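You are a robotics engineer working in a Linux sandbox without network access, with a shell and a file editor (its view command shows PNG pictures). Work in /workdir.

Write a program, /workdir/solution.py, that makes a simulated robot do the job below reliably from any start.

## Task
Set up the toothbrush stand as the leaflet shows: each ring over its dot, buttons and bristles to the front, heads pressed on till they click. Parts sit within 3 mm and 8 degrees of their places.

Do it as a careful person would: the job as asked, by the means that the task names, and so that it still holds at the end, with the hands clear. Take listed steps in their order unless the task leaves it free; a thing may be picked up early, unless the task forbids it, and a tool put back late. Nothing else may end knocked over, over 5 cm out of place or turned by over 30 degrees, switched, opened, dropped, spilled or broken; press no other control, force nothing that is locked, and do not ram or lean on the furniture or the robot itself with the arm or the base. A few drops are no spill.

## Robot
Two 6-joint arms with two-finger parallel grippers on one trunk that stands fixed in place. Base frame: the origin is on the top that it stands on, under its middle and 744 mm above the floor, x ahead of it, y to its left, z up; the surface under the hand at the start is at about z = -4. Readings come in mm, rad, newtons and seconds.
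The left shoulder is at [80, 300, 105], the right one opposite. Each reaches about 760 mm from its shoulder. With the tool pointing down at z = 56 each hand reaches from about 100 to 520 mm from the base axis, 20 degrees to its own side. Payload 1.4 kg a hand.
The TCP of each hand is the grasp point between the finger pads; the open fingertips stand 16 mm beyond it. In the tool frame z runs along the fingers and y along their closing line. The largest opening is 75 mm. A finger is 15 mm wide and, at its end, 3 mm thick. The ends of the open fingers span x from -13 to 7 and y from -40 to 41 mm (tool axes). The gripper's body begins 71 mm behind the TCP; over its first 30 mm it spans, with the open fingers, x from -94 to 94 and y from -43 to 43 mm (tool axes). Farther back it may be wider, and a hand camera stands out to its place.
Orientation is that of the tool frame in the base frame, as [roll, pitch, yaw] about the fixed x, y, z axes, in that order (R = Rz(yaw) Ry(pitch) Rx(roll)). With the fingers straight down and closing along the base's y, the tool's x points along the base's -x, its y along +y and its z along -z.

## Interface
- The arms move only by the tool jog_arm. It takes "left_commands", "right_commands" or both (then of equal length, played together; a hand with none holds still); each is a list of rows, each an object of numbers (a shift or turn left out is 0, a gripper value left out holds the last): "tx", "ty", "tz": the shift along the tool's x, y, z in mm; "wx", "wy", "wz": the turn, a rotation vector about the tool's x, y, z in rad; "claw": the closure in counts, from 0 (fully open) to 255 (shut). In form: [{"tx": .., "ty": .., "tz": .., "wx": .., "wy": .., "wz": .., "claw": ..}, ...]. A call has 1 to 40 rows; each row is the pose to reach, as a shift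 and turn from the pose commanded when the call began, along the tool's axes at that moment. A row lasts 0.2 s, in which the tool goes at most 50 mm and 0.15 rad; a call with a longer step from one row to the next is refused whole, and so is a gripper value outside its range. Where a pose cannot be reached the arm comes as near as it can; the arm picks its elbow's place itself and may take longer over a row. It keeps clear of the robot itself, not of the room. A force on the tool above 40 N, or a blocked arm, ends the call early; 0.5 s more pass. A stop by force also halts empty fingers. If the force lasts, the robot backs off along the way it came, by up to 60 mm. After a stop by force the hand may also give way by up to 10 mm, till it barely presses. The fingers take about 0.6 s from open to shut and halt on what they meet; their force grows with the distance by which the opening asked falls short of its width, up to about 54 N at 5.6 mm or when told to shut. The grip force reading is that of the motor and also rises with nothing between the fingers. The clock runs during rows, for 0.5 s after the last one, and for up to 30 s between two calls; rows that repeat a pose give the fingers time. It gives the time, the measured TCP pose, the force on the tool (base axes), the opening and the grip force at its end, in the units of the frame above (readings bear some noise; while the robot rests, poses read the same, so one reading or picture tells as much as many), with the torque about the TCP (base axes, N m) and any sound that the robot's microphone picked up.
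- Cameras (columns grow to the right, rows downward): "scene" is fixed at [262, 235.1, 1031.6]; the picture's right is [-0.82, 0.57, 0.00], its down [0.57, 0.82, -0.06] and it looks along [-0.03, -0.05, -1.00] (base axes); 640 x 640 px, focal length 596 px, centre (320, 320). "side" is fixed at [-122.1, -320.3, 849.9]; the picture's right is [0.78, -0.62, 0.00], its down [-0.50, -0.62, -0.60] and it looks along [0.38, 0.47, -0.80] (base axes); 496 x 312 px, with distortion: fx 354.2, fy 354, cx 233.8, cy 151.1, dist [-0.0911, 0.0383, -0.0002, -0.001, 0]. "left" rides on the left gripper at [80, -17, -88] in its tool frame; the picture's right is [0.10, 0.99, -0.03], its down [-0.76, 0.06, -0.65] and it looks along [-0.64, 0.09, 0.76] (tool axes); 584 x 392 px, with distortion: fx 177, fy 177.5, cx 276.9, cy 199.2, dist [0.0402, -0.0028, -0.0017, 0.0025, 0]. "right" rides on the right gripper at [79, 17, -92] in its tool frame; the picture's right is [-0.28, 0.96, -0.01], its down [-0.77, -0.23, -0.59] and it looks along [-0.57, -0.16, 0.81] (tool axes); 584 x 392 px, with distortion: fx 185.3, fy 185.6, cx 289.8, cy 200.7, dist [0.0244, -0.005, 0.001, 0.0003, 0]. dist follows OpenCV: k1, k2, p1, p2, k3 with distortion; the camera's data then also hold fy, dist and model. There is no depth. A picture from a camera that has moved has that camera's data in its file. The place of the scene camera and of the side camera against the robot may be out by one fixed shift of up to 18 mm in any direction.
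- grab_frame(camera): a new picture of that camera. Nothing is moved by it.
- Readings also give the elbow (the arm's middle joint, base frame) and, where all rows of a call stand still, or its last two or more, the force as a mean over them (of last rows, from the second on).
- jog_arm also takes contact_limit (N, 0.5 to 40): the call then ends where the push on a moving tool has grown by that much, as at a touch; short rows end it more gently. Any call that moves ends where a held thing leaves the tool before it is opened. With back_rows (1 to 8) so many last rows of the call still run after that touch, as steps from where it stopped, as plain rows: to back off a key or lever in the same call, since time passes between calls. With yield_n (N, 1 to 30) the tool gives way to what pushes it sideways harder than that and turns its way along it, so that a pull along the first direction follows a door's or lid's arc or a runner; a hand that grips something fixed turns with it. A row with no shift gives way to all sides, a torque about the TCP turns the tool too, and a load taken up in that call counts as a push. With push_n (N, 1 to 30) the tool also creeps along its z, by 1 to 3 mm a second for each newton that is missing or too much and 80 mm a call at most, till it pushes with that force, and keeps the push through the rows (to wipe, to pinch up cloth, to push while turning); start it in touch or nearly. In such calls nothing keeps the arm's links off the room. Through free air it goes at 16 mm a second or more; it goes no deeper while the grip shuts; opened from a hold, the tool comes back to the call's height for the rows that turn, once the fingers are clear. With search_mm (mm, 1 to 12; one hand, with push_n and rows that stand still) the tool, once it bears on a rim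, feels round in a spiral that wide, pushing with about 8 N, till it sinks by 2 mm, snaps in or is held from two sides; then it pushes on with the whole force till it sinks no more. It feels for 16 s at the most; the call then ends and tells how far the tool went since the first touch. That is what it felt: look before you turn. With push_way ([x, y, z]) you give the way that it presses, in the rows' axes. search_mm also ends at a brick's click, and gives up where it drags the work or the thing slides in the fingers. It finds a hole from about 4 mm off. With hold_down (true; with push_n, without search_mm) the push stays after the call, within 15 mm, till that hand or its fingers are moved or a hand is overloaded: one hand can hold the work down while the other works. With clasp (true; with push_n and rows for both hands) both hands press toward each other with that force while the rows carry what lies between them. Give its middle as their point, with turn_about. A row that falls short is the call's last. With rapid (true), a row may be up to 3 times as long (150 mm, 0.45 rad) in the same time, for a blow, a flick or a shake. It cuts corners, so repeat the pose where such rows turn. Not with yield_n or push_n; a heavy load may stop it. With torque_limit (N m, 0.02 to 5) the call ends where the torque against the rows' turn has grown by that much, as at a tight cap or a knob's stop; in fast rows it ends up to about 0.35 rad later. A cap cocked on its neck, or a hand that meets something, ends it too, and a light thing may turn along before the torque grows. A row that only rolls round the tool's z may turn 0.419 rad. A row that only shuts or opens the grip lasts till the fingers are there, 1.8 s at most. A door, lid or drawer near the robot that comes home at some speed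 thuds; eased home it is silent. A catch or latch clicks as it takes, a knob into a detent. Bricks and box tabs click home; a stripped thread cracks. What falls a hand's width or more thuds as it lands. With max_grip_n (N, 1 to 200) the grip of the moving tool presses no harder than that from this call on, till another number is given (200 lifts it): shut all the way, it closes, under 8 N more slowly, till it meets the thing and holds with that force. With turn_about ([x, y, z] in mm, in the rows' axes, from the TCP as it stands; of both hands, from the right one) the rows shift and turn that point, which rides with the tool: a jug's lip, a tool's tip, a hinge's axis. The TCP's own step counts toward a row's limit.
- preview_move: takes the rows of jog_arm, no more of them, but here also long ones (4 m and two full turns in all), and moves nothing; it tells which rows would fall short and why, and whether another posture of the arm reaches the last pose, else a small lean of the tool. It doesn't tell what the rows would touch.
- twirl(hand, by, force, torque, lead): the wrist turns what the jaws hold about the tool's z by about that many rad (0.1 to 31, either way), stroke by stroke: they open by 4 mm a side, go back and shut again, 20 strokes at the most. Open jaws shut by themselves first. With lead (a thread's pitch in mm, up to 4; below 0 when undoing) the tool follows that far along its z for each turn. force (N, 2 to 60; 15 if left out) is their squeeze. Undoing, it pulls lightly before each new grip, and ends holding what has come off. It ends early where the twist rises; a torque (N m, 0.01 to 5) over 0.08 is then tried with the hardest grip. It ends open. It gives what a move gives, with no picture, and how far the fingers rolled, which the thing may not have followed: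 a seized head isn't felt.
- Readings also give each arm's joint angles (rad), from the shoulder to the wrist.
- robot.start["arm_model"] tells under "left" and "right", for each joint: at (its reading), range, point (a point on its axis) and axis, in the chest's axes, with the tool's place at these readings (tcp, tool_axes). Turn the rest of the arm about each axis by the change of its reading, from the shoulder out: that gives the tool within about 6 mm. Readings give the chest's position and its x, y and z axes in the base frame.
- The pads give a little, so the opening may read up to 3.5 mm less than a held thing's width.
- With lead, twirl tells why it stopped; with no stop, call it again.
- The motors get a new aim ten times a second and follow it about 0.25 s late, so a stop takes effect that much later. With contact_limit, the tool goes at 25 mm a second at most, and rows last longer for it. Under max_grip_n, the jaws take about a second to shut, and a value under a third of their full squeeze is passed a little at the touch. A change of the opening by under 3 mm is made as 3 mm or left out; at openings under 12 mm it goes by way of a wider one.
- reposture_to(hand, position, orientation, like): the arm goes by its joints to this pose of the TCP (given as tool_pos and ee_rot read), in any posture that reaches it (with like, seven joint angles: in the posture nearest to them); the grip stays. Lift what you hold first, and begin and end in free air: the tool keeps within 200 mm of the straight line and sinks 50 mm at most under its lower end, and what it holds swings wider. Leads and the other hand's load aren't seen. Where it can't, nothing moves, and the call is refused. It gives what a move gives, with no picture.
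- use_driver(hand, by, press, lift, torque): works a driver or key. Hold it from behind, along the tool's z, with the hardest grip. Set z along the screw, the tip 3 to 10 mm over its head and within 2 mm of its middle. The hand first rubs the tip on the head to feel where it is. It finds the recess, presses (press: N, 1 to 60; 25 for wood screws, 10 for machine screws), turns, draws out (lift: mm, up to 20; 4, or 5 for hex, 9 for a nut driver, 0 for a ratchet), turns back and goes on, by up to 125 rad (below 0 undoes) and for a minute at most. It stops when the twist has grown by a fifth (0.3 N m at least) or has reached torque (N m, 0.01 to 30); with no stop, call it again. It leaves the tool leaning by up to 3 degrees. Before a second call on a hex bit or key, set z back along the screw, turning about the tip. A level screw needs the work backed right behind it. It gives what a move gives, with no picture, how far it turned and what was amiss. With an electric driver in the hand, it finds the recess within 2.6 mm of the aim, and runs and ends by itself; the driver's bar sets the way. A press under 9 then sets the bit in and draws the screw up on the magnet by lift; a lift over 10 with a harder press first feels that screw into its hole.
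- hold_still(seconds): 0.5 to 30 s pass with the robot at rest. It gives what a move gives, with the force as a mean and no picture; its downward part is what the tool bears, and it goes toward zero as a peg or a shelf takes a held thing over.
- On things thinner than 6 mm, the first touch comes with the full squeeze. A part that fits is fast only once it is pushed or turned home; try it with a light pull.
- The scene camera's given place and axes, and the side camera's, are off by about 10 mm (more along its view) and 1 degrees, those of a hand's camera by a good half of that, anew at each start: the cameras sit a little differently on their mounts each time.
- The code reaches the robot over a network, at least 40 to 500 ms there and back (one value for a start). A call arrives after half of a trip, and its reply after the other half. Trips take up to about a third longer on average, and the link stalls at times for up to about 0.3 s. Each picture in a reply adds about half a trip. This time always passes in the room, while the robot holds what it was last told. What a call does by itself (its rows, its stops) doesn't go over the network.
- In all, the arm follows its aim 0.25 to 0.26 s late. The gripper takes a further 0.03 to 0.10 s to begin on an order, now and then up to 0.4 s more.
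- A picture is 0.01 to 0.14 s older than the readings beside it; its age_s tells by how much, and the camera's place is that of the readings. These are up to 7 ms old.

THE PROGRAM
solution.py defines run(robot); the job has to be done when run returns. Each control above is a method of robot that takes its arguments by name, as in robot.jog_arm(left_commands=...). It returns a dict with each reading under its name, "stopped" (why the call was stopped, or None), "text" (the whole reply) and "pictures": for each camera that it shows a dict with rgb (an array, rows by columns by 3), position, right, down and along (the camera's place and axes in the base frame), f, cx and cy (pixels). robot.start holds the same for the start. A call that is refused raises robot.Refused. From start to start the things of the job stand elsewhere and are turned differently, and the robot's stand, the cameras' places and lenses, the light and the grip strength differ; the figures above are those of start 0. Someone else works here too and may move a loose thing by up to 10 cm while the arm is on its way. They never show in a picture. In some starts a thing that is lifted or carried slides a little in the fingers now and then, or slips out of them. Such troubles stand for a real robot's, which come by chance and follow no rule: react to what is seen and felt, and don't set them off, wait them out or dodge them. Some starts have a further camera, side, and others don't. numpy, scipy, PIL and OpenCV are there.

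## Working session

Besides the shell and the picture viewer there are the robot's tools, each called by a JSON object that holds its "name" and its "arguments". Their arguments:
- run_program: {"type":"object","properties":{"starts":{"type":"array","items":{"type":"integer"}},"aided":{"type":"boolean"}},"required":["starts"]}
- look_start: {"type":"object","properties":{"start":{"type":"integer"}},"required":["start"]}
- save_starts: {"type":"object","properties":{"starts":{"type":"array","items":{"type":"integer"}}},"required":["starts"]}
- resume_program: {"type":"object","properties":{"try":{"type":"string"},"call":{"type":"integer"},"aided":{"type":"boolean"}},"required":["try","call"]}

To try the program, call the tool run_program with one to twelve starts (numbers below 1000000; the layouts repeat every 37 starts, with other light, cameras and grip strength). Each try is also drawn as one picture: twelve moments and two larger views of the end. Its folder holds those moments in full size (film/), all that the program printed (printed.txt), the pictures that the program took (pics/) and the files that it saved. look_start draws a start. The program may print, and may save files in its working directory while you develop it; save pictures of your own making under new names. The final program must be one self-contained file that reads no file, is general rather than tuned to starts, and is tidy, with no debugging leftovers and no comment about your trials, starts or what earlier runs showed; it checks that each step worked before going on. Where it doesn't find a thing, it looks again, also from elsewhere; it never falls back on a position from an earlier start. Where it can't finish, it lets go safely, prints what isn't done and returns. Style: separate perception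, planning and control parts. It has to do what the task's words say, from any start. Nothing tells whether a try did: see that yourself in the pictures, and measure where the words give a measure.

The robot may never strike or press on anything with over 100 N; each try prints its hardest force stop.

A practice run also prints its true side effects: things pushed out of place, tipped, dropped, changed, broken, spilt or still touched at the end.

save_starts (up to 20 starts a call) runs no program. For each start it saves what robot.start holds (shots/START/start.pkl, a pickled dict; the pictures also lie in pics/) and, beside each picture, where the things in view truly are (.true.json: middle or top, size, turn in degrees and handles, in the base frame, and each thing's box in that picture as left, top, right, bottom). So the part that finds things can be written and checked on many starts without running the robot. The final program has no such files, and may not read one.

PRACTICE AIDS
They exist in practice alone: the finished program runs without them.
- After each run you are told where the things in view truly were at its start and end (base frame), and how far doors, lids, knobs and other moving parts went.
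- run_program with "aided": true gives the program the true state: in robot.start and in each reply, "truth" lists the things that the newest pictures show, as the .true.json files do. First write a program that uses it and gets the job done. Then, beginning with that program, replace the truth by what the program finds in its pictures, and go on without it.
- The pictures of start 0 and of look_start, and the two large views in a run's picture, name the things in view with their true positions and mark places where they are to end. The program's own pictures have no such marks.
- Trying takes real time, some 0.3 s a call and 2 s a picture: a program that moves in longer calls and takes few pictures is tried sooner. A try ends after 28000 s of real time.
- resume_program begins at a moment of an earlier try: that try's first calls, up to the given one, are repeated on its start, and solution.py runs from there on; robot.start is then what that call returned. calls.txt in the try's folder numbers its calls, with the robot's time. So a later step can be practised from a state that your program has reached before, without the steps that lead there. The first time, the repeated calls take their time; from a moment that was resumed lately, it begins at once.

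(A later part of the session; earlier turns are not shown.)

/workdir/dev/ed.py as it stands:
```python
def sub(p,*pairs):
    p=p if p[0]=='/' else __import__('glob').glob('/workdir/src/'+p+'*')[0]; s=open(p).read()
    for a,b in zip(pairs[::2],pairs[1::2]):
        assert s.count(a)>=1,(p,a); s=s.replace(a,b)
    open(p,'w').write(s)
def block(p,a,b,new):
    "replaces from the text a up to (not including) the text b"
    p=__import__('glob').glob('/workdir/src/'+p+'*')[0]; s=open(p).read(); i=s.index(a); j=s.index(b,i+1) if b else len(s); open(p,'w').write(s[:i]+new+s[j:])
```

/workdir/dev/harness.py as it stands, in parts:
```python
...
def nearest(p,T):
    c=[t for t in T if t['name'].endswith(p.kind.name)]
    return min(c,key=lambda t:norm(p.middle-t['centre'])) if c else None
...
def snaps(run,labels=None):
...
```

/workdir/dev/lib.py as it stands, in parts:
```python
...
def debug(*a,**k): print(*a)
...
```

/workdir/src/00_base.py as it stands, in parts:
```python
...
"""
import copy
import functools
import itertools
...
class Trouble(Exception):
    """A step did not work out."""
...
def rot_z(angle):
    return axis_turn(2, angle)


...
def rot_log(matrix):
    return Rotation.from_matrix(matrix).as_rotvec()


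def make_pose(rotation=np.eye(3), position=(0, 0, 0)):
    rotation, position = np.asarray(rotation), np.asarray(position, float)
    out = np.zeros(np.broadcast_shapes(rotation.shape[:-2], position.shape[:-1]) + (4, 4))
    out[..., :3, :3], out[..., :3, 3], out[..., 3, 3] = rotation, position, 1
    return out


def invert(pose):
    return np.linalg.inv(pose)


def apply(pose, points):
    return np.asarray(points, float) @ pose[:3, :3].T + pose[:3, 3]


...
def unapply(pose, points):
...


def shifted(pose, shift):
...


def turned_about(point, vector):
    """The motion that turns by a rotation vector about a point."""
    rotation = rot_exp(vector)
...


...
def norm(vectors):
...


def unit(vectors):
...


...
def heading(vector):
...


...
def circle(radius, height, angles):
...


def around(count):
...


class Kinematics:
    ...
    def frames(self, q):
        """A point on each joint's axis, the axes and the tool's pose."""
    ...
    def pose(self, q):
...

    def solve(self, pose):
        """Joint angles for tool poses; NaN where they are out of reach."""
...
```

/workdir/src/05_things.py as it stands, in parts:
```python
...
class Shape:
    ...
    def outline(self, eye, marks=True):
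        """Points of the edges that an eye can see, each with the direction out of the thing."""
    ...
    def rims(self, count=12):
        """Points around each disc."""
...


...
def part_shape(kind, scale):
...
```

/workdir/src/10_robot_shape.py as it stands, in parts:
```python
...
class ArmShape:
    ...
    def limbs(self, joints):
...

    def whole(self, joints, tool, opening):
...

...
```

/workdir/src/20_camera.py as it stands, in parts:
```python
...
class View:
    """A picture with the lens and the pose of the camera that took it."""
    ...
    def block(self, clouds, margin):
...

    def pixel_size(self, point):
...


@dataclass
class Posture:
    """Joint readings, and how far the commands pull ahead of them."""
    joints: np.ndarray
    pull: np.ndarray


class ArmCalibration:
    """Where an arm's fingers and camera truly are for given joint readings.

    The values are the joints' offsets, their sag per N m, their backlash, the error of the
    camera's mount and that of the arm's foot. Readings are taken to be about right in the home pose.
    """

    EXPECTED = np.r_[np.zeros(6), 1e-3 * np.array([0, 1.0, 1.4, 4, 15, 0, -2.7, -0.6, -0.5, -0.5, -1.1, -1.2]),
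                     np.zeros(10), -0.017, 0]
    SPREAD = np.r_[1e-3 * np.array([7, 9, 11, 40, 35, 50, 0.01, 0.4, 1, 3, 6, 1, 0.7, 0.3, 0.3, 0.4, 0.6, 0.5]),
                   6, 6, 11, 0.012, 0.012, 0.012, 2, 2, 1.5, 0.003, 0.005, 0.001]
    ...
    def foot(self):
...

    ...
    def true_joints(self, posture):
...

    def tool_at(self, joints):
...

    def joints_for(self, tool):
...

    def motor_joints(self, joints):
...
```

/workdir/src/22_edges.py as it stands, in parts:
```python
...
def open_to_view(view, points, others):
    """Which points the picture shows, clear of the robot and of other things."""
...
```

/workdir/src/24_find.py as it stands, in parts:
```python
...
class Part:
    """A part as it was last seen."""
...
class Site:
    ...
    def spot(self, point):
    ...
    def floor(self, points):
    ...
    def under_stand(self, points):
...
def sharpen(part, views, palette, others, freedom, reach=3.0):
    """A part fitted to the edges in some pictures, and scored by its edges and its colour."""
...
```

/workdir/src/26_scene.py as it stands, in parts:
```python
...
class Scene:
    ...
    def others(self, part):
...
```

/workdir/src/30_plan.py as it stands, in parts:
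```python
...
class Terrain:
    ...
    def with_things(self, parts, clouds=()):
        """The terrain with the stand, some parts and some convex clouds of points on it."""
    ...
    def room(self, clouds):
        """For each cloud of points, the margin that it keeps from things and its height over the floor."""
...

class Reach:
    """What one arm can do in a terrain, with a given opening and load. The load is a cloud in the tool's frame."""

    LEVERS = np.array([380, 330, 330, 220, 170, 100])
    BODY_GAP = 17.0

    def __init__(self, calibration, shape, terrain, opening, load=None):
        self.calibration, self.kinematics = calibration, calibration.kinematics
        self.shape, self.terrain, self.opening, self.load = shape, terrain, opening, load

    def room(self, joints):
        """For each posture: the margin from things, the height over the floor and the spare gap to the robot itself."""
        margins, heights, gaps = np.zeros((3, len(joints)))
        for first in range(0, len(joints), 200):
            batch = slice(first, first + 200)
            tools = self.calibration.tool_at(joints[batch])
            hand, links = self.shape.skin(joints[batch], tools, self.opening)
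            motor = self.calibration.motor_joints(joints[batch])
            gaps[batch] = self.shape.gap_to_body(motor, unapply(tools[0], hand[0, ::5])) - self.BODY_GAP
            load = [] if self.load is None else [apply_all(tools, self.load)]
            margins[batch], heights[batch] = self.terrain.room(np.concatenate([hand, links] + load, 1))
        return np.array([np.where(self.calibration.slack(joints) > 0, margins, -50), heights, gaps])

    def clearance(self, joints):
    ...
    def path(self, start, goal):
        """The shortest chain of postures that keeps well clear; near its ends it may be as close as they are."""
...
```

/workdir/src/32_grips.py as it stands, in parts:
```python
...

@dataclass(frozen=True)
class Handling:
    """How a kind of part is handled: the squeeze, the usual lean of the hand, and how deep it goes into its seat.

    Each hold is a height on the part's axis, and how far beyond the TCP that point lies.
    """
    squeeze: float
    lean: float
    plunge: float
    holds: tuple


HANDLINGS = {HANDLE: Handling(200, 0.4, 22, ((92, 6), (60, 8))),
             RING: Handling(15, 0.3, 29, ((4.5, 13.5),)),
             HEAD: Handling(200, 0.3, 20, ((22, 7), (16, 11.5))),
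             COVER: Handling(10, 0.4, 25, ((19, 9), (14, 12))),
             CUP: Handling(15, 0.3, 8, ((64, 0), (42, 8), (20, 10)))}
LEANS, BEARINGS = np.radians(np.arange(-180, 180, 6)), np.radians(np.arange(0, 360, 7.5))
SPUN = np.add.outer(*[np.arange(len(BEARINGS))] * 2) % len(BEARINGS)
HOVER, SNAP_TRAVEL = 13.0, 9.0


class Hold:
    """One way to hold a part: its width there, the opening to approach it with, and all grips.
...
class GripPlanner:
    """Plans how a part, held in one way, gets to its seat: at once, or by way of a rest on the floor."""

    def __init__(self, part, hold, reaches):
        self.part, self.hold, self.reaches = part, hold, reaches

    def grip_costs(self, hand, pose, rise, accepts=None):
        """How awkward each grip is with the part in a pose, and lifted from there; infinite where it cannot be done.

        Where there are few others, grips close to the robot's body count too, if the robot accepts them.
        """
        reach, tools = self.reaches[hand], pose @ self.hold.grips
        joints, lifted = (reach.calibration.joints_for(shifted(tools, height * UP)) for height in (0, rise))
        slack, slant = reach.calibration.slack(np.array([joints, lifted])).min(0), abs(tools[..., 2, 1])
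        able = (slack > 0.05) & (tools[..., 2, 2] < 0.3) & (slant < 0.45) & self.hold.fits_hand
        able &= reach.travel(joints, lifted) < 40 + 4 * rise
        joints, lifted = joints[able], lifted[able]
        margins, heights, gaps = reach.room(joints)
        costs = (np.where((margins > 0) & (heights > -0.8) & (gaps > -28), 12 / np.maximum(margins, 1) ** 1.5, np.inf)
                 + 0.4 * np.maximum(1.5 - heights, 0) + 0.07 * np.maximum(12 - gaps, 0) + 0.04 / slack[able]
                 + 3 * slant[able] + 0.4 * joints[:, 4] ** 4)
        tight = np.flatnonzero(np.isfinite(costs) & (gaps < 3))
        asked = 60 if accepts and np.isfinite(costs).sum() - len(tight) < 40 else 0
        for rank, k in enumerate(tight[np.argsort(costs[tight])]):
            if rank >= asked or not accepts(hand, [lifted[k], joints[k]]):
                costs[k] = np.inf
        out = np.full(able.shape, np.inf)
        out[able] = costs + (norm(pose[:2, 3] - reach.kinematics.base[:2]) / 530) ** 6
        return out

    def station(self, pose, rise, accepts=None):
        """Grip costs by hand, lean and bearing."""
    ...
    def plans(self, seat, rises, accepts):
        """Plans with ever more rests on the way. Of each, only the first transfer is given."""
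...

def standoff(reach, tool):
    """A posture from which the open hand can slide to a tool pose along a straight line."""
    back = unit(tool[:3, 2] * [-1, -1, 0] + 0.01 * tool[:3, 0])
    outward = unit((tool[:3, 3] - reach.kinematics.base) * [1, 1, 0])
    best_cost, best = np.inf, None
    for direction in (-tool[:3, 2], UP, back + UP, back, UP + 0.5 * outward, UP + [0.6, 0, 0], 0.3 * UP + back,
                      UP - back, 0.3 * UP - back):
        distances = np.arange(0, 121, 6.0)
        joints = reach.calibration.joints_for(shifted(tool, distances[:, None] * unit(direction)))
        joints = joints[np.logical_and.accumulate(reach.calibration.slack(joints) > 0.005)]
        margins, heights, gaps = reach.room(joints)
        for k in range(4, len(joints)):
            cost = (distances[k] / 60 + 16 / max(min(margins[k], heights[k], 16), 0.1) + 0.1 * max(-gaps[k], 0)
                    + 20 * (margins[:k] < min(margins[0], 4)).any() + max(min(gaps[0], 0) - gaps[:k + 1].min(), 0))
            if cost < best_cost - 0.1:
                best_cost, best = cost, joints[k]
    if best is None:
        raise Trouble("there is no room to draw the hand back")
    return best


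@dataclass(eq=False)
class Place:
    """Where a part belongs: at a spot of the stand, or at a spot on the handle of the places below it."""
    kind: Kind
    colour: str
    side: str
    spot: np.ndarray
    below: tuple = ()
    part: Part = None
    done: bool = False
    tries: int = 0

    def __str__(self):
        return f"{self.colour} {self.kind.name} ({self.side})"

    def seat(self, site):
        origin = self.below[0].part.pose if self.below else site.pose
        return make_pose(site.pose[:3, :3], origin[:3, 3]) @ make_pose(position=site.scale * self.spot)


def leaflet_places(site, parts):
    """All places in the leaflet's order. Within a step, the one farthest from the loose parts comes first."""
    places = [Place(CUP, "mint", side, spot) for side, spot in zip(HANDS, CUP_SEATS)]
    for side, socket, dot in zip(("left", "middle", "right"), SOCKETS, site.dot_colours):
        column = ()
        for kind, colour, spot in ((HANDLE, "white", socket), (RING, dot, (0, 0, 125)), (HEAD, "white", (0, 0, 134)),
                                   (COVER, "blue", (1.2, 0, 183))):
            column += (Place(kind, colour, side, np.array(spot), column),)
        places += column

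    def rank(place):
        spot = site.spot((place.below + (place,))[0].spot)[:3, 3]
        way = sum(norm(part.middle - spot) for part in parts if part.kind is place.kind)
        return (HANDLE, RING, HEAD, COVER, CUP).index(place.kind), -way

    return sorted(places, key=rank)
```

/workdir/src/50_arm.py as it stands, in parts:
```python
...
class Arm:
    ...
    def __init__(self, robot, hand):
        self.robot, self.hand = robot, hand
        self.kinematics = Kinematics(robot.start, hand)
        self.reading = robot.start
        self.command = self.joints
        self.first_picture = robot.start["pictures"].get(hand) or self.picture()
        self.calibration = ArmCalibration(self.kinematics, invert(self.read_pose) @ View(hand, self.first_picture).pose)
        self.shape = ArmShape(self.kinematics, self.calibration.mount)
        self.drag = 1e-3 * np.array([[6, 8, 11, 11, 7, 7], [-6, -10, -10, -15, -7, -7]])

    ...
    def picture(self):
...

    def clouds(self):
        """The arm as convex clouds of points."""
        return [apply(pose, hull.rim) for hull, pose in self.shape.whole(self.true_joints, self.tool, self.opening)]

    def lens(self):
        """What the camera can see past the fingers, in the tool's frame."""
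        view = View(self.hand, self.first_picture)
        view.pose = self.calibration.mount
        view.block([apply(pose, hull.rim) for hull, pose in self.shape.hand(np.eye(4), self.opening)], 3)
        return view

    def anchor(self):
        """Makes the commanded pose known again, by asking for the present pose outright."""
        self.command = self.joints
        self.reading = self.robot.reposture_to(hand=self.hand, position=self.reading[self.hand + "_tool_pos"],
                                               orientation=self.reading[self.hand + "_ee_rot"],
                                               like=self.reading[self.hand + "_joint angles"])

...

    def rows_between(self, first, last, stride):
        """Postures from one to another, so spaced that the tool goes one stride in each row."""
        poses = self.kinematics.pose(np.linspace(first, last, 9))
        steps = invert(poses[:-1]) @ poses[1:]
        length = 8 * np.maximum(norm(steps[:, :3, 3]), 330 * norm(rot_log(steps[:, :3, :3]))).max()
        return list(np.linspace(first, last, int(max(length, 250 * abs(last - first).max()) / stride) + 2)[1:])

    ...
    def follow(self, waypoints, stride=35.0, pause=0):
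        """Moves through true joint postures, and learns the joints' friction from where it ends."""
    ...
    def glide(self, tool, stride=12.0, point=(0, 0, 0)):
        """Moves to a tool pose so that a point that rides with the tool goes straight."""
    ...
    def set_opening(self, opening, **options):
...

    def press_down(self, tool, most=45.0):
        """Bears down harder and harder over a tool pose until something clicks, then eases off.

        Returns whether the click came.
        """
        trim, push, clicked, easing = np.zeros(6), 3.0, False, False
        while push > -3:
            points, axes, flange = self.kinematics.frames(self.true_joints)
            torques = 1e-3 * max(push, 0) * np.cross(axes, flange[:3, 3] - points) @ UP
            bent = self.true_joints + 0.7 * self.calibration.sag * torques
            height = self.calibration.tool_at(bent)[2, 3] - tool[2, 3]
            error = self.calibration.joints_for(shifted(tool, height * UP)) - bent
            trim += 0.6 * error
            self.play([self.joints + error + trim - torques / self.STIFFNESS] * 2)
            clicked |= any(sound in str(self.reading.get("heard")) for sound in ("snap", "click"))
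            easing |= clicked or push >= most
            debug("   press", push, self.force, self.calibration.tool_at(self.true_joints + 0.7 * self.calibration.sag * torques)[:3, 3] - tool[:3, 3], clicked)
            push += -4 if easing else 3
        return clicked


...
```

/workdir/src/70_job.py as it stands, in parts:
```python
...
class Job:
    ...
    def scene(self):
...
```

```bash
cd /workdir/dev && cat > t51.py <<'E'
from harness import *
lib.debug=lambda *a:None
import collections
st=collections.defaultdict(list); rg=np.random.default_rng(0); t0=time.time(); nv=0
for run in sys.argv[1:]:
    for l,n,V,S,p,T in snaps(run,('standoff',)):
        v=V[0]; nv+=1
        for q in S.parts:
            if S.site.under_stand(q.middle): continue
            t=nearest(q,T); ok=t is not None and norm(q.middle-t['centre'])<6
            for fake in (0,1):
                r=replace(q,pose=shifted(q.pose,circle(rg.uniform(15,60),0,rg.uniform(0,7)))) if fake else q
                pts=apply(r.pose,r.shape.outline(unapply(r.pose,v.eye),marks=False)[0])
                if len(pts)<6 or v.pixel_size(r.middle)>1.8: continue
                seen=open_to_view(v,pts,S.others(q)).mean()
                if seen<.5: 
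                    if q is p and not fake: print('target unseen',run,n,q,'%.2f'%seen)
                    continue
                s=sharpen(r,[v],S.palette,S.others(q),2*np.eye(6,3))
                st[q.kind.name,fake].append(s.score)
                if not fake and (s.score<.25 or not ok): print(run[-2:],n,q,q is p,'true' if ok else 'GONE','seen %.2f px %.2f'%(seen,v.pixel_size(r.middle)),'%.2f'%s.score,np.round(s.dbg,2))
for k in sorted(st): print(k,len(st[k]),np.percentile(st[k],[0,5,25,50,75,95,100]))
print((time.time()-t0)/nv)
E
python3 t51.py 018_start1 018_start2 018_start4 018_start5 018_start9 018_start20 2>&1 | tail -50; V=1 python3 t50.py sqrt 018_start2 018_start5 | cut -c1-130
```

```text
t2 235 pink ring True GONE seen 1.00 px 0.64 0.00 [0.03 0.05]
t2 250 pink ring True GONE seen 1.00 px 0.64 0.00 [0.02 0.02]
('cover', 0) 26 [0.41 0.47 0.78 0.82 0.86 0.91 0.91]
('cover', 1) 29 [0.   0.   0.   0.   0.07 0.19 0.27]
('cup', 0) 32 [0.54 0.57 0.69 0.74 0.78 0.85 0.87]
('cup', 1) 32 [0.   0.   0.   0.09 0.14 0.24 0.65]
('handle', 0) 29 [0.47 0.5  0.6  0.63 0.69 0.76 0.77]
('handle', 1) 25 [0.   0.   0.08 0.14 0.19 0.26 0.38]
('head', 0) 15 [0.27 0.39 0.59 0.66 0.74 0.8  0.81]
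('head', 1) 11 [0.   0.   0.   0.   0.2  0.43 0.55]
('ring', 0) 55 [0.   0.41 0.8  0.88 0.93 0.96 0.99]
('ring', 1) 50 [0.   0.   0.   0.   0.   0.08 0.09]
0.11510453701019287
t2 93 hand open [-0.5 -1.3 -0.7] held [ 1.2  0.7 -0.1] 0.90 tgt [ 1.5 -0.3 -1.1] 0.97 -> [-0.8 -0.3  0.3]
t2 125 hand open [-0.7  0.5 -1.5] held [-0.  -0.6  0.5] 0.93 tgt [ 1.   0.7 -1.6] 0.83 -> [-1.7 -0.8  0.6]
t2 155 hand open [ 0.7  0.1 -1. ] held [-0.1  0.3  0. ] 0.96 tgt [ 0.2  0.7 -0.7] 0.80 -> [ 0.3 -0.3 -0.3]
t2 187 ring open [-0.7  0.3  1.2] held [-1.  -0.1 -0.3] 1.00 tgt [ 0.2  0.1 -1.2] 0.91 -> [-1.9  0.1  2.2]
t2 215 ring open [-1.7 -0.8  0.9] held [ 0.2 -0.5  0.2] 1.00 tgt [-0.5 -0.3 -0.5] 0.92 -> [-1.  -0.9  1.5]
t2 274 head open [0.1 0.9 1.5] held [ 0.6 -0.3 -0.2] 0.76 tgt [-0.2  0.8 -0.3] 0.84 -> [ 0.9 -0.2  1.5]
t2 317 head open [1.2 0.6 1.2] held [ 1.6 -0.2 -0.8] 1.00 tgt [ 0.6  0.3 -0.5] 0.80 -> [2.2 0.1 0.9]
t2 416 cove open [-0.7  0.4 -0.2] held [1.4 0.1 0.3] 0.82 tgt [ 0.1  0.  -0.5] 0.78 -> [0.6 0.5 0.6]
t2 444 cove open [-1.   2.4 -0.7] held [-0.1 -0.4  0.5] 0.67 tgt [ 0.2  0.1 -1.1] 0.66 -> [-1.4  1.9  0.9]
t5 88 hand open [ 0.3 -0.7 -0.1] held [ 1.  -0.3  0.2] 0.94 tgt [ 1.4 -0.6 -0.2] 0.99 -> [-0.1 -0.5  0.3]
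t5 119 hand open [-1.8  0.1 -0.8] held [ 0.5 -0.8  0.8] 0.99 tgt [-0.8 -0.8 -0.5] 0.73 -> [-0.5  0.   0.5]
t5 167 hand open [-0.4  1.  -0.4] held [-0.4 -1.2 -0.1] 0.96 tgt [ 0.1 -0.  -0.2] 0.87 -> [-0.8 -0.2 -0.3]
t5 218 ring open [-2.3  0.4 -0.1] held [ 0.6 -0.7  0.9] 1.00 tgt [-2.1 -0.8  1. ] 0.80 -> [ 0.4  0.5 -0.2]
t5 249 ring open [-0.9  0.4  1.7] held [-0.5 -0.6  0.2] 1.00 tgt [-1.9 -0.2  0.5] 0.77 -> [ 0.6 -0.1  1.4]
t5 276 ring open [-3.7  1.2  0.6] held [-0.2 -0.9  0.5] 1.00 tgt [-1. -0. -1.] 0.81 -> [-2.8  0.3  2.1]
t5 310 head open [-2.  -0.8  0.3] held [ 0.9 -0.  -0.9] 0.90 tgt [ 0.4 -0.8 -1.6] 0.83 -> [-1.6  0.   1. ]
t5 373 cove open [-3.8  0.3 -0.6] held [-0.2 -0.2  0.5] 0.98 tgt [-0.7  0.8 -0.9] 0.83 -> [-3.3 -0.8  0.8]
sqrt 17 mean [-1.04  0.29  0.08 -0.72 -0.05  0.2  -0.64 -0.04  0.82] 
   sd [1.34 0.84 0.93 1.68 0.74 0.83 1.37 0.63 0.74]
```

```bash
cd /workdir/dev && cat > t52.py <<'E'
from harness import *
lib.debug=lambda *a:None
for run in sys.argv[1:]:
    for l,n,V,S,p,T in snaps(run,('inspect',)):
        site=S.site; spots=CUP_SEATS if p.kind is CUP else SOCKETS
        base=min((site.spot(s) for s in spots),key=lambda P:norm((P[:3,3]-p.middle)[:2]))
        H={HANDLE:0,RING:125,HEAD:134,COVER:183,CUP:0}; o=''
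        nxt={HANDLE:(RING,'pink'),RING:(HEAD,'white'),HEAD:(COVER,'blue')}.get(p.kind)
        for q in [p]+([Part(*nxt,part_shape(nxt[0],site.scale),site.pose)] if nxt else []):
            seat=base@make_pose(position=site.scale*np.array([1.5*(q.kind is COVER),0,H[q.kind]])); o+=' | '+q.kind.name[:4]
            for rise in (-9,0,9,18):
                g=replace(q,pose=make_pose(rot_z(heading(q.pose[:3,0])),seat[:3,3]+rise*UP))
                f=sharpen(g,V,S.palette,S.others(q),np.diag([1,1,1.5,.005,.005,.2*q.kind.keyed]))
                e=unapply(seat,f.pose[:3,3]); o+=' %.2f@%.0f'%(f.score,e[2])+(str(e[:2].round(1)) if rise==0 and q is p else '')
        print(run[-2:],n,o)
E
python3 t52.py 018_start1 018_start2 018_start5 018_start9 018_start20 2>&1 | sort -k4,4 | tail -50
```

```text
t2 429  | cove 0.43@-9 0.55@-1[-0.3 -0.3] 0.36@9 0.31@18
20 302  | cup 0.31@-8 0.52@1[-0.4 -0.1] 0.35@8 0.26@17
20 336  | cup 0.43@-8 0.64@-0[-0.4 -0.4] 0.35@7 0.27@17
20 107  | hand 0.52@-8 0.61@0[-0.7 -0. ] 0.41@9 0.52@19 | ring 0.19@-8 0.04@0 0.08@9 0.11@18
20 162  | hand 0.39@-9 0.57@0[-0.5  1.1] 0.46@8 0.42@19 | ring 0.06@-8 0.03@-0 0.04@9 0.06@18
20 199  | hand 0.51@-9 0.74@0[-0.6  0.1] 0.68@8 0.45@18 | ring 0.00@-9 0.10@-1 0.08@9 0.08@18
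20 222  | hand 0.53@-9 0.70@1[0.6 0.2] 0.62@7 0.45@18 | ring 0.00@-9 0.12@-1 0.09@9 0.05@18
20 250  | hand 0.42@-9 0.41@0[0.5 0.7] 0.36@8 0.38@17 | ring 0.00@-9 0.11@-1 0.07@9 0.05@18
t1 108  | hand 0.47@-8 0.62@1[-0.3  1.1] 0.42@8 0.44@19 | ring 0.07@-8 0.04@-0 0.02@9 0.12@18
t1 142  | hand 0.52@-8 0.66@0[-0.7  0.1] 0.55@6 0.44@19 | ring 0.00@-8 0.04@-0 0.00@9 0.06@18
t1 169  | hand 0.49@-9 0.65@-0[-0.6 -0.7] 0.50@7 0.39@17 | ring 0.02@-9 0.07@0 0.04@9 0.00@18
t1 189  | hand 0.45@-9 0.64@-0[-0.7 -0.9] 0.54@6 0.37@17 | ring 0.00@-9 0.06@0 0.02@9 0.00@18
t2 109  | hand 0.46@-8 0.68@0[0.  0.8] 0.49@9 0.39@17 | ring 0.16@-9 0.11@0 0.04@9 0.12@17
t2 138  | hand 0.43@-8 0.65@1[0.2 0.2] 0.48@9 0.46@18 | ring 0.00@-9 0.06@-1 0.05@9 0.04@18
t2 169  | hand 0.46@-9 0.66@-0[-0.5  0.1] 0.51@6 0.41@17 | ring 0.00@-8 0.07@-1 0.07@9 0.00@17
t5 103  | hand 0.49@-8 0.57@-0[-1.4 -0.1] 0.42@9 0.40@18 | ring 0.25@-8 0.09@-0 0.07@10 0.05@18
t5 152  | hand 0.50@-8 0.62@-1[-1.1  0.6] 0.51@8 0.40@17 | ring 0.00@-8 0.06@-1 0.04@9 0.07@18
t5 202  | hand 0.55@-9 0.72@0[-2.   0.3] 0.55@8 0.54@19 | ring 0.00@-8 0.10@-0 0.07@9 0.00@18
t9 107  | hand 0.53@-8 0.71@-0[-1.1 -0.6] 0.52@7 0.41@18 | ring 0.09@-8 0.04@-0 0.09@9 0.08@18
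t9 136  | hand 0.52@-8 0.60@0[-1.1  0.4] 0.53@9 0.48@19 | ring 0.00@-9 0.06@-1 0.07@9 0.04@18
t9 166  | hand 0.53@-9 0.61@-1[-0.7  0.1] 0.52@9 0.39@18 | ring 0.00@-8 0.10@-1 0.10@8 0.04@18
t2 300  | head 0.43@-9 0.59@2[ 0.6 -0.8] 0.36@8 0.27@17 | cove 0.00@-8 0.03@-0 0.04@9 0.00@18
t2 333  | head 0.35@-8 0.47@0[-0.1  0.3] 0.77@8 0.48@17 | cove 0.06@-10 0.07@-1 0.07@9 0.06@18
t2 382  | head 0.20@-9 0.14@0[0.3 0.7] 0.00@9 0.07@18 | cove 0.00@-9 0.00@-1 0.05@8 0.05@18
t5 337  | head 0.57@-9 0.79@-1[-0.8  0.3] 0.58@9 0.40@18 | cove 0.09@-9 0.07@-0 0.08@8 0.07@18
t9 305  | head 0.38@-9 0.48@-1[-0.2 -0.6] 0.43@9 0.39@18 | cove 0.08@-10 0.05@-0 0.09@9 0.10@18
t1 223  | ring 0.00@-9 0.80@0[0.1 0.6] 0.37@9 0.05@17 | head 0.00@-9 0.00@0 0.05@8 0.05@18
t2 200  | ring 0.00@-9 0.91@-1[ 0.2 -0.1] 0.25@8 0.00@17 | head 0.00@-9 0.02@1 0.00@9 0.00@18
t2 228  | ring 0.00@-9 0.86@-0[-0.1 -0.5] 0.50@8 0.12@18 | head 0.00@-9 0.00@1 0.00@10 0.00@18
t5 232  | ring 0.00@-9 0.96@1[0.6 0.8] 0.37@8 0.16@18 | head 0.16@-9 0.17@0 0.18@9 0.00@18
t5 261  | ring 0.00@-9 0.96@1[0.3 0.4] 0.38@8 0.14@18 | head 0.30@-9 0.16@-0 0.28@9 0.29@18
t5 289  | ring 0.00@-8 0.91@-0[-0.6  0.2] 0.60@6 0.20@18 | head 0.05@-9 0.04@1 0.00@9 0.13@18
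t9 196  | ring 0.00@-9 0.94@1[-0.7  0.2] 0.68@8 0.33@17 | head 0.13@-9 0.13@-1 0.18@9 0.16@19
t9 225  | ring 0.00@-9 0.96@1[-0.3  0. ] 0.65@7 0.28@18 | head 0.07@-10 0.07@0 0.09@9 0.14@18
t9 257  | ring 0.50@-7 0.93@1[-0.3  0.4] 0.72@8 0.32@17 | head 0.06@-10 0.07@-0 0.15@9 0.25@18
```

```bash
cd /workdir/dev && cp -r ../src /tmp/src_bak_020 && python3 - <<'E'
from ed import *
# ---------------- arm
sub('50','''        self.command = self.joints
        self.first_picture''','''        self.command, self.anchored = self.joints, False
        self.first_picture''')
block('50','    def clouds(self):','    def lens(self):','''    def clouds(self, joints=None):
        """The arm as convex clouds of points, in its present posture or another."""
        joints = self.true_joints if joints is None else joints
        pieces = self.shape.whole(joints, self.calibration.tool_at(joints), self.opening)
        return [apply(pose, hull.rim) for hull, pose in pieces]

''')
block('50','    def anchor(self):','    def rows_between(','''    def anchor(self, commands=()):
        """Makes the commanded pose known, by asking outright for one of some motor postures or the present one."""
        self.command, self.anchored = self.joints, False
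        for command in [*commands, self.joints]:
            pose = self.kinematics.pose(command)
            with contextlib.suppress(self.robot.Refused):
                self.reading = self.robot.reposture_to(
                    hand=self.hand, position=pose[:3, 3].tolist(), like=self.reading[self.hand + "_joint angles"],
                    orientation=Rotation.from_matrix(pose[:3, :3]).as_euler("xyz").tolist())
                self.command, self.anchored = command, True
                return

    def rows_for(self, commands, opening=None):
        steps = invert(self.kinematics.pose(self.command)) @ self.kinematics.pose(commands)
        claw = {} if opening is None else {"claw": float(np.clip((76 - opening) / 0.3, 0, 255))}
        return {self.hand + "_commands": [dict(zip(("tx", "ty", "tz", "wx", "wy", "wz"), row), **claw)
                                          for row in np.hstack([steps[:, :3, 3], rot_log(steps[:, :3, :3])]).tolist()]}

    def accepts(self, postures):
        """Whether the robot would let the arm into some postures, coming from above."""
        commands = self.calibration.motor_joints(np.array(postures))
        stops = [self.command, np.r_[self.command[0], READY[1:]], np.r_[commands[0, 0], READY[1:]], commands[0]]
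        way = np.vstack([np.linspace(first, last, 12)[1:] for first, last in itertools.pairwise(stops)])
        try:
            reply = self.robot.preview_move(**self.rows_for(np.vstack([way, commands])))
        except self.robot.Refused:
            return False
        short = re.search(r"fall short: row ([\\d, ]+)", reply["text"])
        return not short or int(short[1].split(",")[-1]) <= len(way)

    def play(self, commands, opening=None, **options):
        """Sends motor postures, one a row."""
        for first in range(0, len(commands), self.ROWS_PER_CALL):
            way = np.array([self.command, *commands[first:first + self.ROWS_PER_CALL]])
            try:
                self.reading = self.robot.jog_arm(**self.rows_for(way[1:], opening), **options)
            except self.robot.Refused as refusal:
                raise Trouble(f"a move of the {self.hand} arm was refused: {refusal}") from None
            self.command = way[-1]
            reasons = [text for key, text in self.reading.items() if text and (key == "stopped" or "out of reach" in key)]
            if reasons:
                reached = norm((way - self.joints) * Reach.LEVERS).argmin()
                self.anchor(way[max(reached - 1, 0)::-1][:2])
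                raise Trouble(f"the {self.hand} arm was stopped: {reasons[0]}")

''')
block('50','    def press_down(',None,'''    def press_down(self, tool, most):
        """Bears down harder and harder over a tool pose until something clicks or gives way, then eases off.

        Returns whether the click came.
        """
        trim, push, clicked, easing = np.zeros(6), 3.0, False, False
        while push > -3:
            points, axes, flange = self.kinematics.frames(self.true_joints)
            torques = 1e-3 * max(push, 0) * np.cross(axes, flange[:3, 3] - points) @ UP
            bent = self.true_joints + 0.7 * self.calibration.sag * torques
            height = self.calibration.tool_at(bent)[2, 3] - tool[2, 3]
            error = self.calibration.joints_for(shifted(tool, height * UP)) - bent
            if not np.isfinite(error).all():
                raise Trouble(f"the {self.hand} arm cannot press here")
            trim += 0.6 * error
            self.play([self.joints + error + trim - torques / self.STIFFNESS] * 2)
            clicked |= any(sound in str(self.reading.get("heard")) for sound in ("snap", "click"))
            easing |= clicked or push >= most or height < -1.5 * SNAP_TRAVEL
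            debug("   press", push, self.force, self.calibration.tool_at(self.true_joints + 0.7 * self.calibration.sag * torques)[:3, 3] - tool[:3, 3], clicked)
            push += -4 if easing else 3
        return clicked


class Rig:
    """Both arms. One works at a time, while the other waits folded over its own foot."""

    NARROW, ARM_GAP = 14.0, 112.0

    def __init__(self, robot):
        self.arms = {hand: Arm(robot, hand) for hand in HANDS}
        self.arm = self.arms["left"]
        self.berths = {hand: READY for hand in HANDS}
        self.terrain = None
        self.held, self.grip = None, None

    def other(self, arm):
        return self.arms[HANDS[arm.hand == "left"]]

    def unfold(self):
        """Lifts the hands from where they start, and folds the arms."""
        for arm in self.arms.values():
            position = arm.tool[:3, 3]
            outward = unit((position - arm.kinematics.base) * [1, 1, 0])
            tipped = turned_about(position, 0.55 * np.cross(outward, UP)) @ arm.tool
            arm.glide(shifted(tipped, (255 - position[2]) * UP), stride=20)
            arm.anchor()
            arm.set_opening(self.NARROW)
            arm.follow([np.r_[arm.true_joints[0], READY[1:]], READY], stride=45)

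    def look(self):
        arm = self.arm
        view = View(arm.hand, arm.picture())
        joints = arm.kinematics.solve(view.pose @ invert(arm.calibration.stated_mount))
        view.posture, view.opening = Posture(joints, arm.command - joints), arm.opening
        view.pose = arm.calibration.tool_at(arm.calibration.true_joints(view.posture)) @ arm.calibration.mount
        self.mask(view, 2)
        return view

    def mask(self, view, margin):
        """Marks where the robot shows in a picture."""
        arm = self.arms[view.name]
        view.tool = view.pose @ invert(arm.calibration.mount)
        own = arm.shape.hand(view.tool, view.opening) + arm.shape.limbs(arm.calibration.true_joints(view.posture))
        view.block([apply(pose, hull.rim) for hull, pose in own] + self.other(arm).clouds(), margin)

    def reach(self, arm, without=None, opening=None):
        """What an arm can do among the known things, with what it holds, while the other arm is in its berth."""
        parts = [part for part in self.terrain.scene.parts if part not in (without, self.held)]
        load = None
        if self.held not in (None, without) and arm is self.arm:
            load = unapply(self.grip, self.held.shape.rims().reshape(-1, 3))
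        other, padding = self.other(arm), circle(self.ARM_GAP, self.ARM_GAP, around(8))[:, None]
        clouds = [np.vstack(cloud + padding) for cloud in other.clouds(self.berths[other.hand])]
        return Reach(arm.calibration, arm.shape, self.terrain.with_things(parts, clouds), opening or arm.opening, load)

    def travel(self, joints):
        arm = self.arm
        arm.follow(self.reach(arm).path(arm.true_joints, joints), 25 if self.held else 38, pause=1)
        if not arm.anchored:
            arm.anchor()

    def choose_berths(self):
        """Turns each folded arm aside, as far as no wall is near."""
        for hand, arm in self.arms.items():
            postures = np.linspace(ASIDE, READY, 5) * MIRRORS[hand]
            self.berths[hand] = postures[np.minimum(self.reach(arm).clearance(postures), 22).argmax()]
            self.arm = arm
            self.park()

    def park(self):
        berth = self.berths[self.arm.hand]
        if abs(self.arm.true_joints - berth).max() > 0.05:
            self.travel(berth)

    def use(self, hand):
        if hand != self.arm.hand:
            self.park()
            self.arm = self.arms[hand]
        return self.arm
''')
sub('00','import copy\n','import contextlib\nimport copy\n')
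# ---------------- grips
block('32','@dataclass(frozen=True)\nclass Handling','LEANS, BEARINGS','''@dataclass(frozen=True)
class Handling:
    """How a kind of part is handled.

    Each hold is a height on the part's axis, and how far beyond the TCP that point lies. The part is lifted
    straight off the floor, and sinks by the plunge into its seat, which it enters a little toward the front.
    """
    holds: tuple
    squeeze: float
    lean: float
    lift: float
    plunge: float
    entry: float = 0.0


HANDLINGS = {HANDLE: Handling(((92, 6), (60, 8)), squeeze=200, lean=0.4, lift=25, plunge=22),
             RING: Handling(((4.5, 13.5),), squeeze=15, lean=0.3, lift=15, plunge=29),
             HEAD: Handling(((22, 7), (16, 11.5)), squeeze=200, lean=0.3, lift=25, plunge=20),
             COVER: Handling(((19, 9), (14, 12)), squeeze=10, lean=0.4, lift=15, plunge=25, entry=1.4),
             CUP: Handling(((64, 0), (42, 8), (20, 10)), squeeze=15, lean=0.3, lift=15, plunge=8)}
PLAYS = (14, 8)
''')
sub('32','''    def __init__(self, part, hold, reaches):
        self.part, self.hold, self.reaches = part, hold, reaches
''','''    def __init__(self, part, hold, reaches, shunned):
        self.part, self.hold, self.reaches, self.shunned = part, hold, reaches, shunned
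''','''    """Plans how a part, held in one way, gets to its seat: at once, or by way of a rest on the floor."""
''','''    """Plans how a part, held in one way, gets to its seat: at once, or by way of a rest on the floor.

    The shunned tool poses are those in which something went wrong before.
    """
''','''        out[able] = costs + (norm(pose[:2, 3] - reach.kinematics.base[:2]) / 530) ** 6
''','''        out[able] = costs + (norm(pose[:2, 3] - reach.kinematics.base[:2]) / 530) ** 6
        for tool in self.shunned:
            out += 2.5 * np.exp(-(((tools - tool)[..., :3, :] / [0.6, 0.6, 0.6, 60]) ** 2).sum((-1, -2)))
''','''def standoff(reach, tool):''','''def lift_for(part, site):
    handling = HANDLINGS[part.kind]
    return handling.plunge + HOVER if site.under_stand(part.middle) else handling.lift


def plan_transfer(part, seat, reaches, accepts, shunned):
    """The best next move of a part toward its seat, if any. Other holds and less play are tried only at need."""
    handling, best = HANDLINGS[part.kind], None
    rises = lift_for(part, reaches["left"].terrain.scene.site), handling.plunge + HOVER
    for rank, (play, (height, depth)) in enumerate(itertools.product(PLAYS, handling.holds)):
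        hold = Hold(part, height, depth, play)
        opened = {hand: replace(reach, opening=hold.opening) for hand, reach in reaches.items()}
        for plan in GripPlanner(part, hold, opened, shunned).plans(seat, rises, accepts):
            plan.cost += rank
            best = plan if plan.cost < (best.cost if best else np.inf) else best
            if plan.cost < 7:
                break
        if best and best.cost < 12:
            break
    return best


def standoff(reach, tool):''')
block('32','@dataclass(eq=False)\nclass Place',None,'''@dataclass(eq=False)
class Place:
    """Where a part belongs on the stand, and the places below it that must be filled first."""
    kind: Kind
    colour: str
    side: str
    spot: np.ndarray
    below: tuple = ()
    part: Part = None
    done: bool = False
    tries: int = 0

    def __str__(self):
        return f"{self.colour} {self.kind.name} ({self.side})"


STEPS = (HANDLE, RING, HEAD, COVER, CUP)


def leaflet_places(site, parts):
    """All places in the leaflet's order. Within a step, the one farthest from the loose parts comes first."""
    places = [Place(CUP, "mint", side, spot) for side, spot in zip(HANDS, CUP_SEATS)]
    for side, socket, dot in zip(("left", "middle", "right"), SOCKETS, site.dot_colours):
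        column = ()
        for kind, colour, spot in ((HANDLE, "white", (0, 0, 0)), (RING, dot, (0, 0, 125)), (HEAD, "white", (0, 0, 134)),
                                   (COVER, "blue", (0.8, 0, 182))):
            column += (Place(kind, colour, side, socket + spot, column),)
        places += column

    def rank(place):
        way = sum(norm(part.middle - site.spot(place.spot)[:3, 3]) for part in parts if part.kind is place.kind)
        return STEPS.index(place.kind), -way

    return sorted(places, key=rank)
''')
block('30','class Reach:','    def room(self, joints):','''@dataclass
class Reach:
    """What one arm can do in a terrain, with a given opening and load. The load is a cloud in the tool's frame."""
    calibration: ArmCalibration
    shape: ArmShape
    terrain: Terrain
    opening: float
    load: np.ndarray = None

    LEVERS = np.array([380, 330, 330, 220, 170, 100])
    BODY_GAP = 17.0

    @property
    def kinematics(self):
        return self.calibration.kinematics

''')
E
grep -n "def motor_joints" -A22 ../src/20_camera.py
```

```text
147:    def motor_joints(self, joints):
148-        return joints - self.values[:6]
149-
150-    def slack(self, joints):
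151-        return self.kinematics.slack(self.motor_joints(joints)) - 0.015
152-
153-    def camera_with_slopes(self, posture, scatter):
154-        """The camera's pose, and its shift and turn per calibration value and per joint."""
155-        points, axes, flange = self.kinematics.frames(self.true_joints(posture) + scatter)
156-        camera = self.foot @ flange @ self.mount
157-        eye, rotation = camera[:3, 3], camera[:3, :3]
158-        by_joint = np.vstack([np.cross(axes, eye - points).T, axes.T])
159-        by_foot = np.eye(6)
160-        by_foot[:3, 3:] = np.cross(np.eye(3), eye - self.kinematics.base).T
161-        by_value = np.hstack([by_joint @ self.joint_terms(posture), np.kron(np.eye(2), rotation), by_foot])
162-        by_value[:3, :6] -= self.home_slopes
163-        return camera, by_value, by_joint
164-
165-
166-def match_features(views):
167-    """Picture features, as rows of view index and undistorted place, and pairs that look alike."""
168-    sift = cv2.SIFT_create(nfeatures=900, contrastThreshold=0.02, enable_precise_upscale=True)
169-    features, looks = [], []
```

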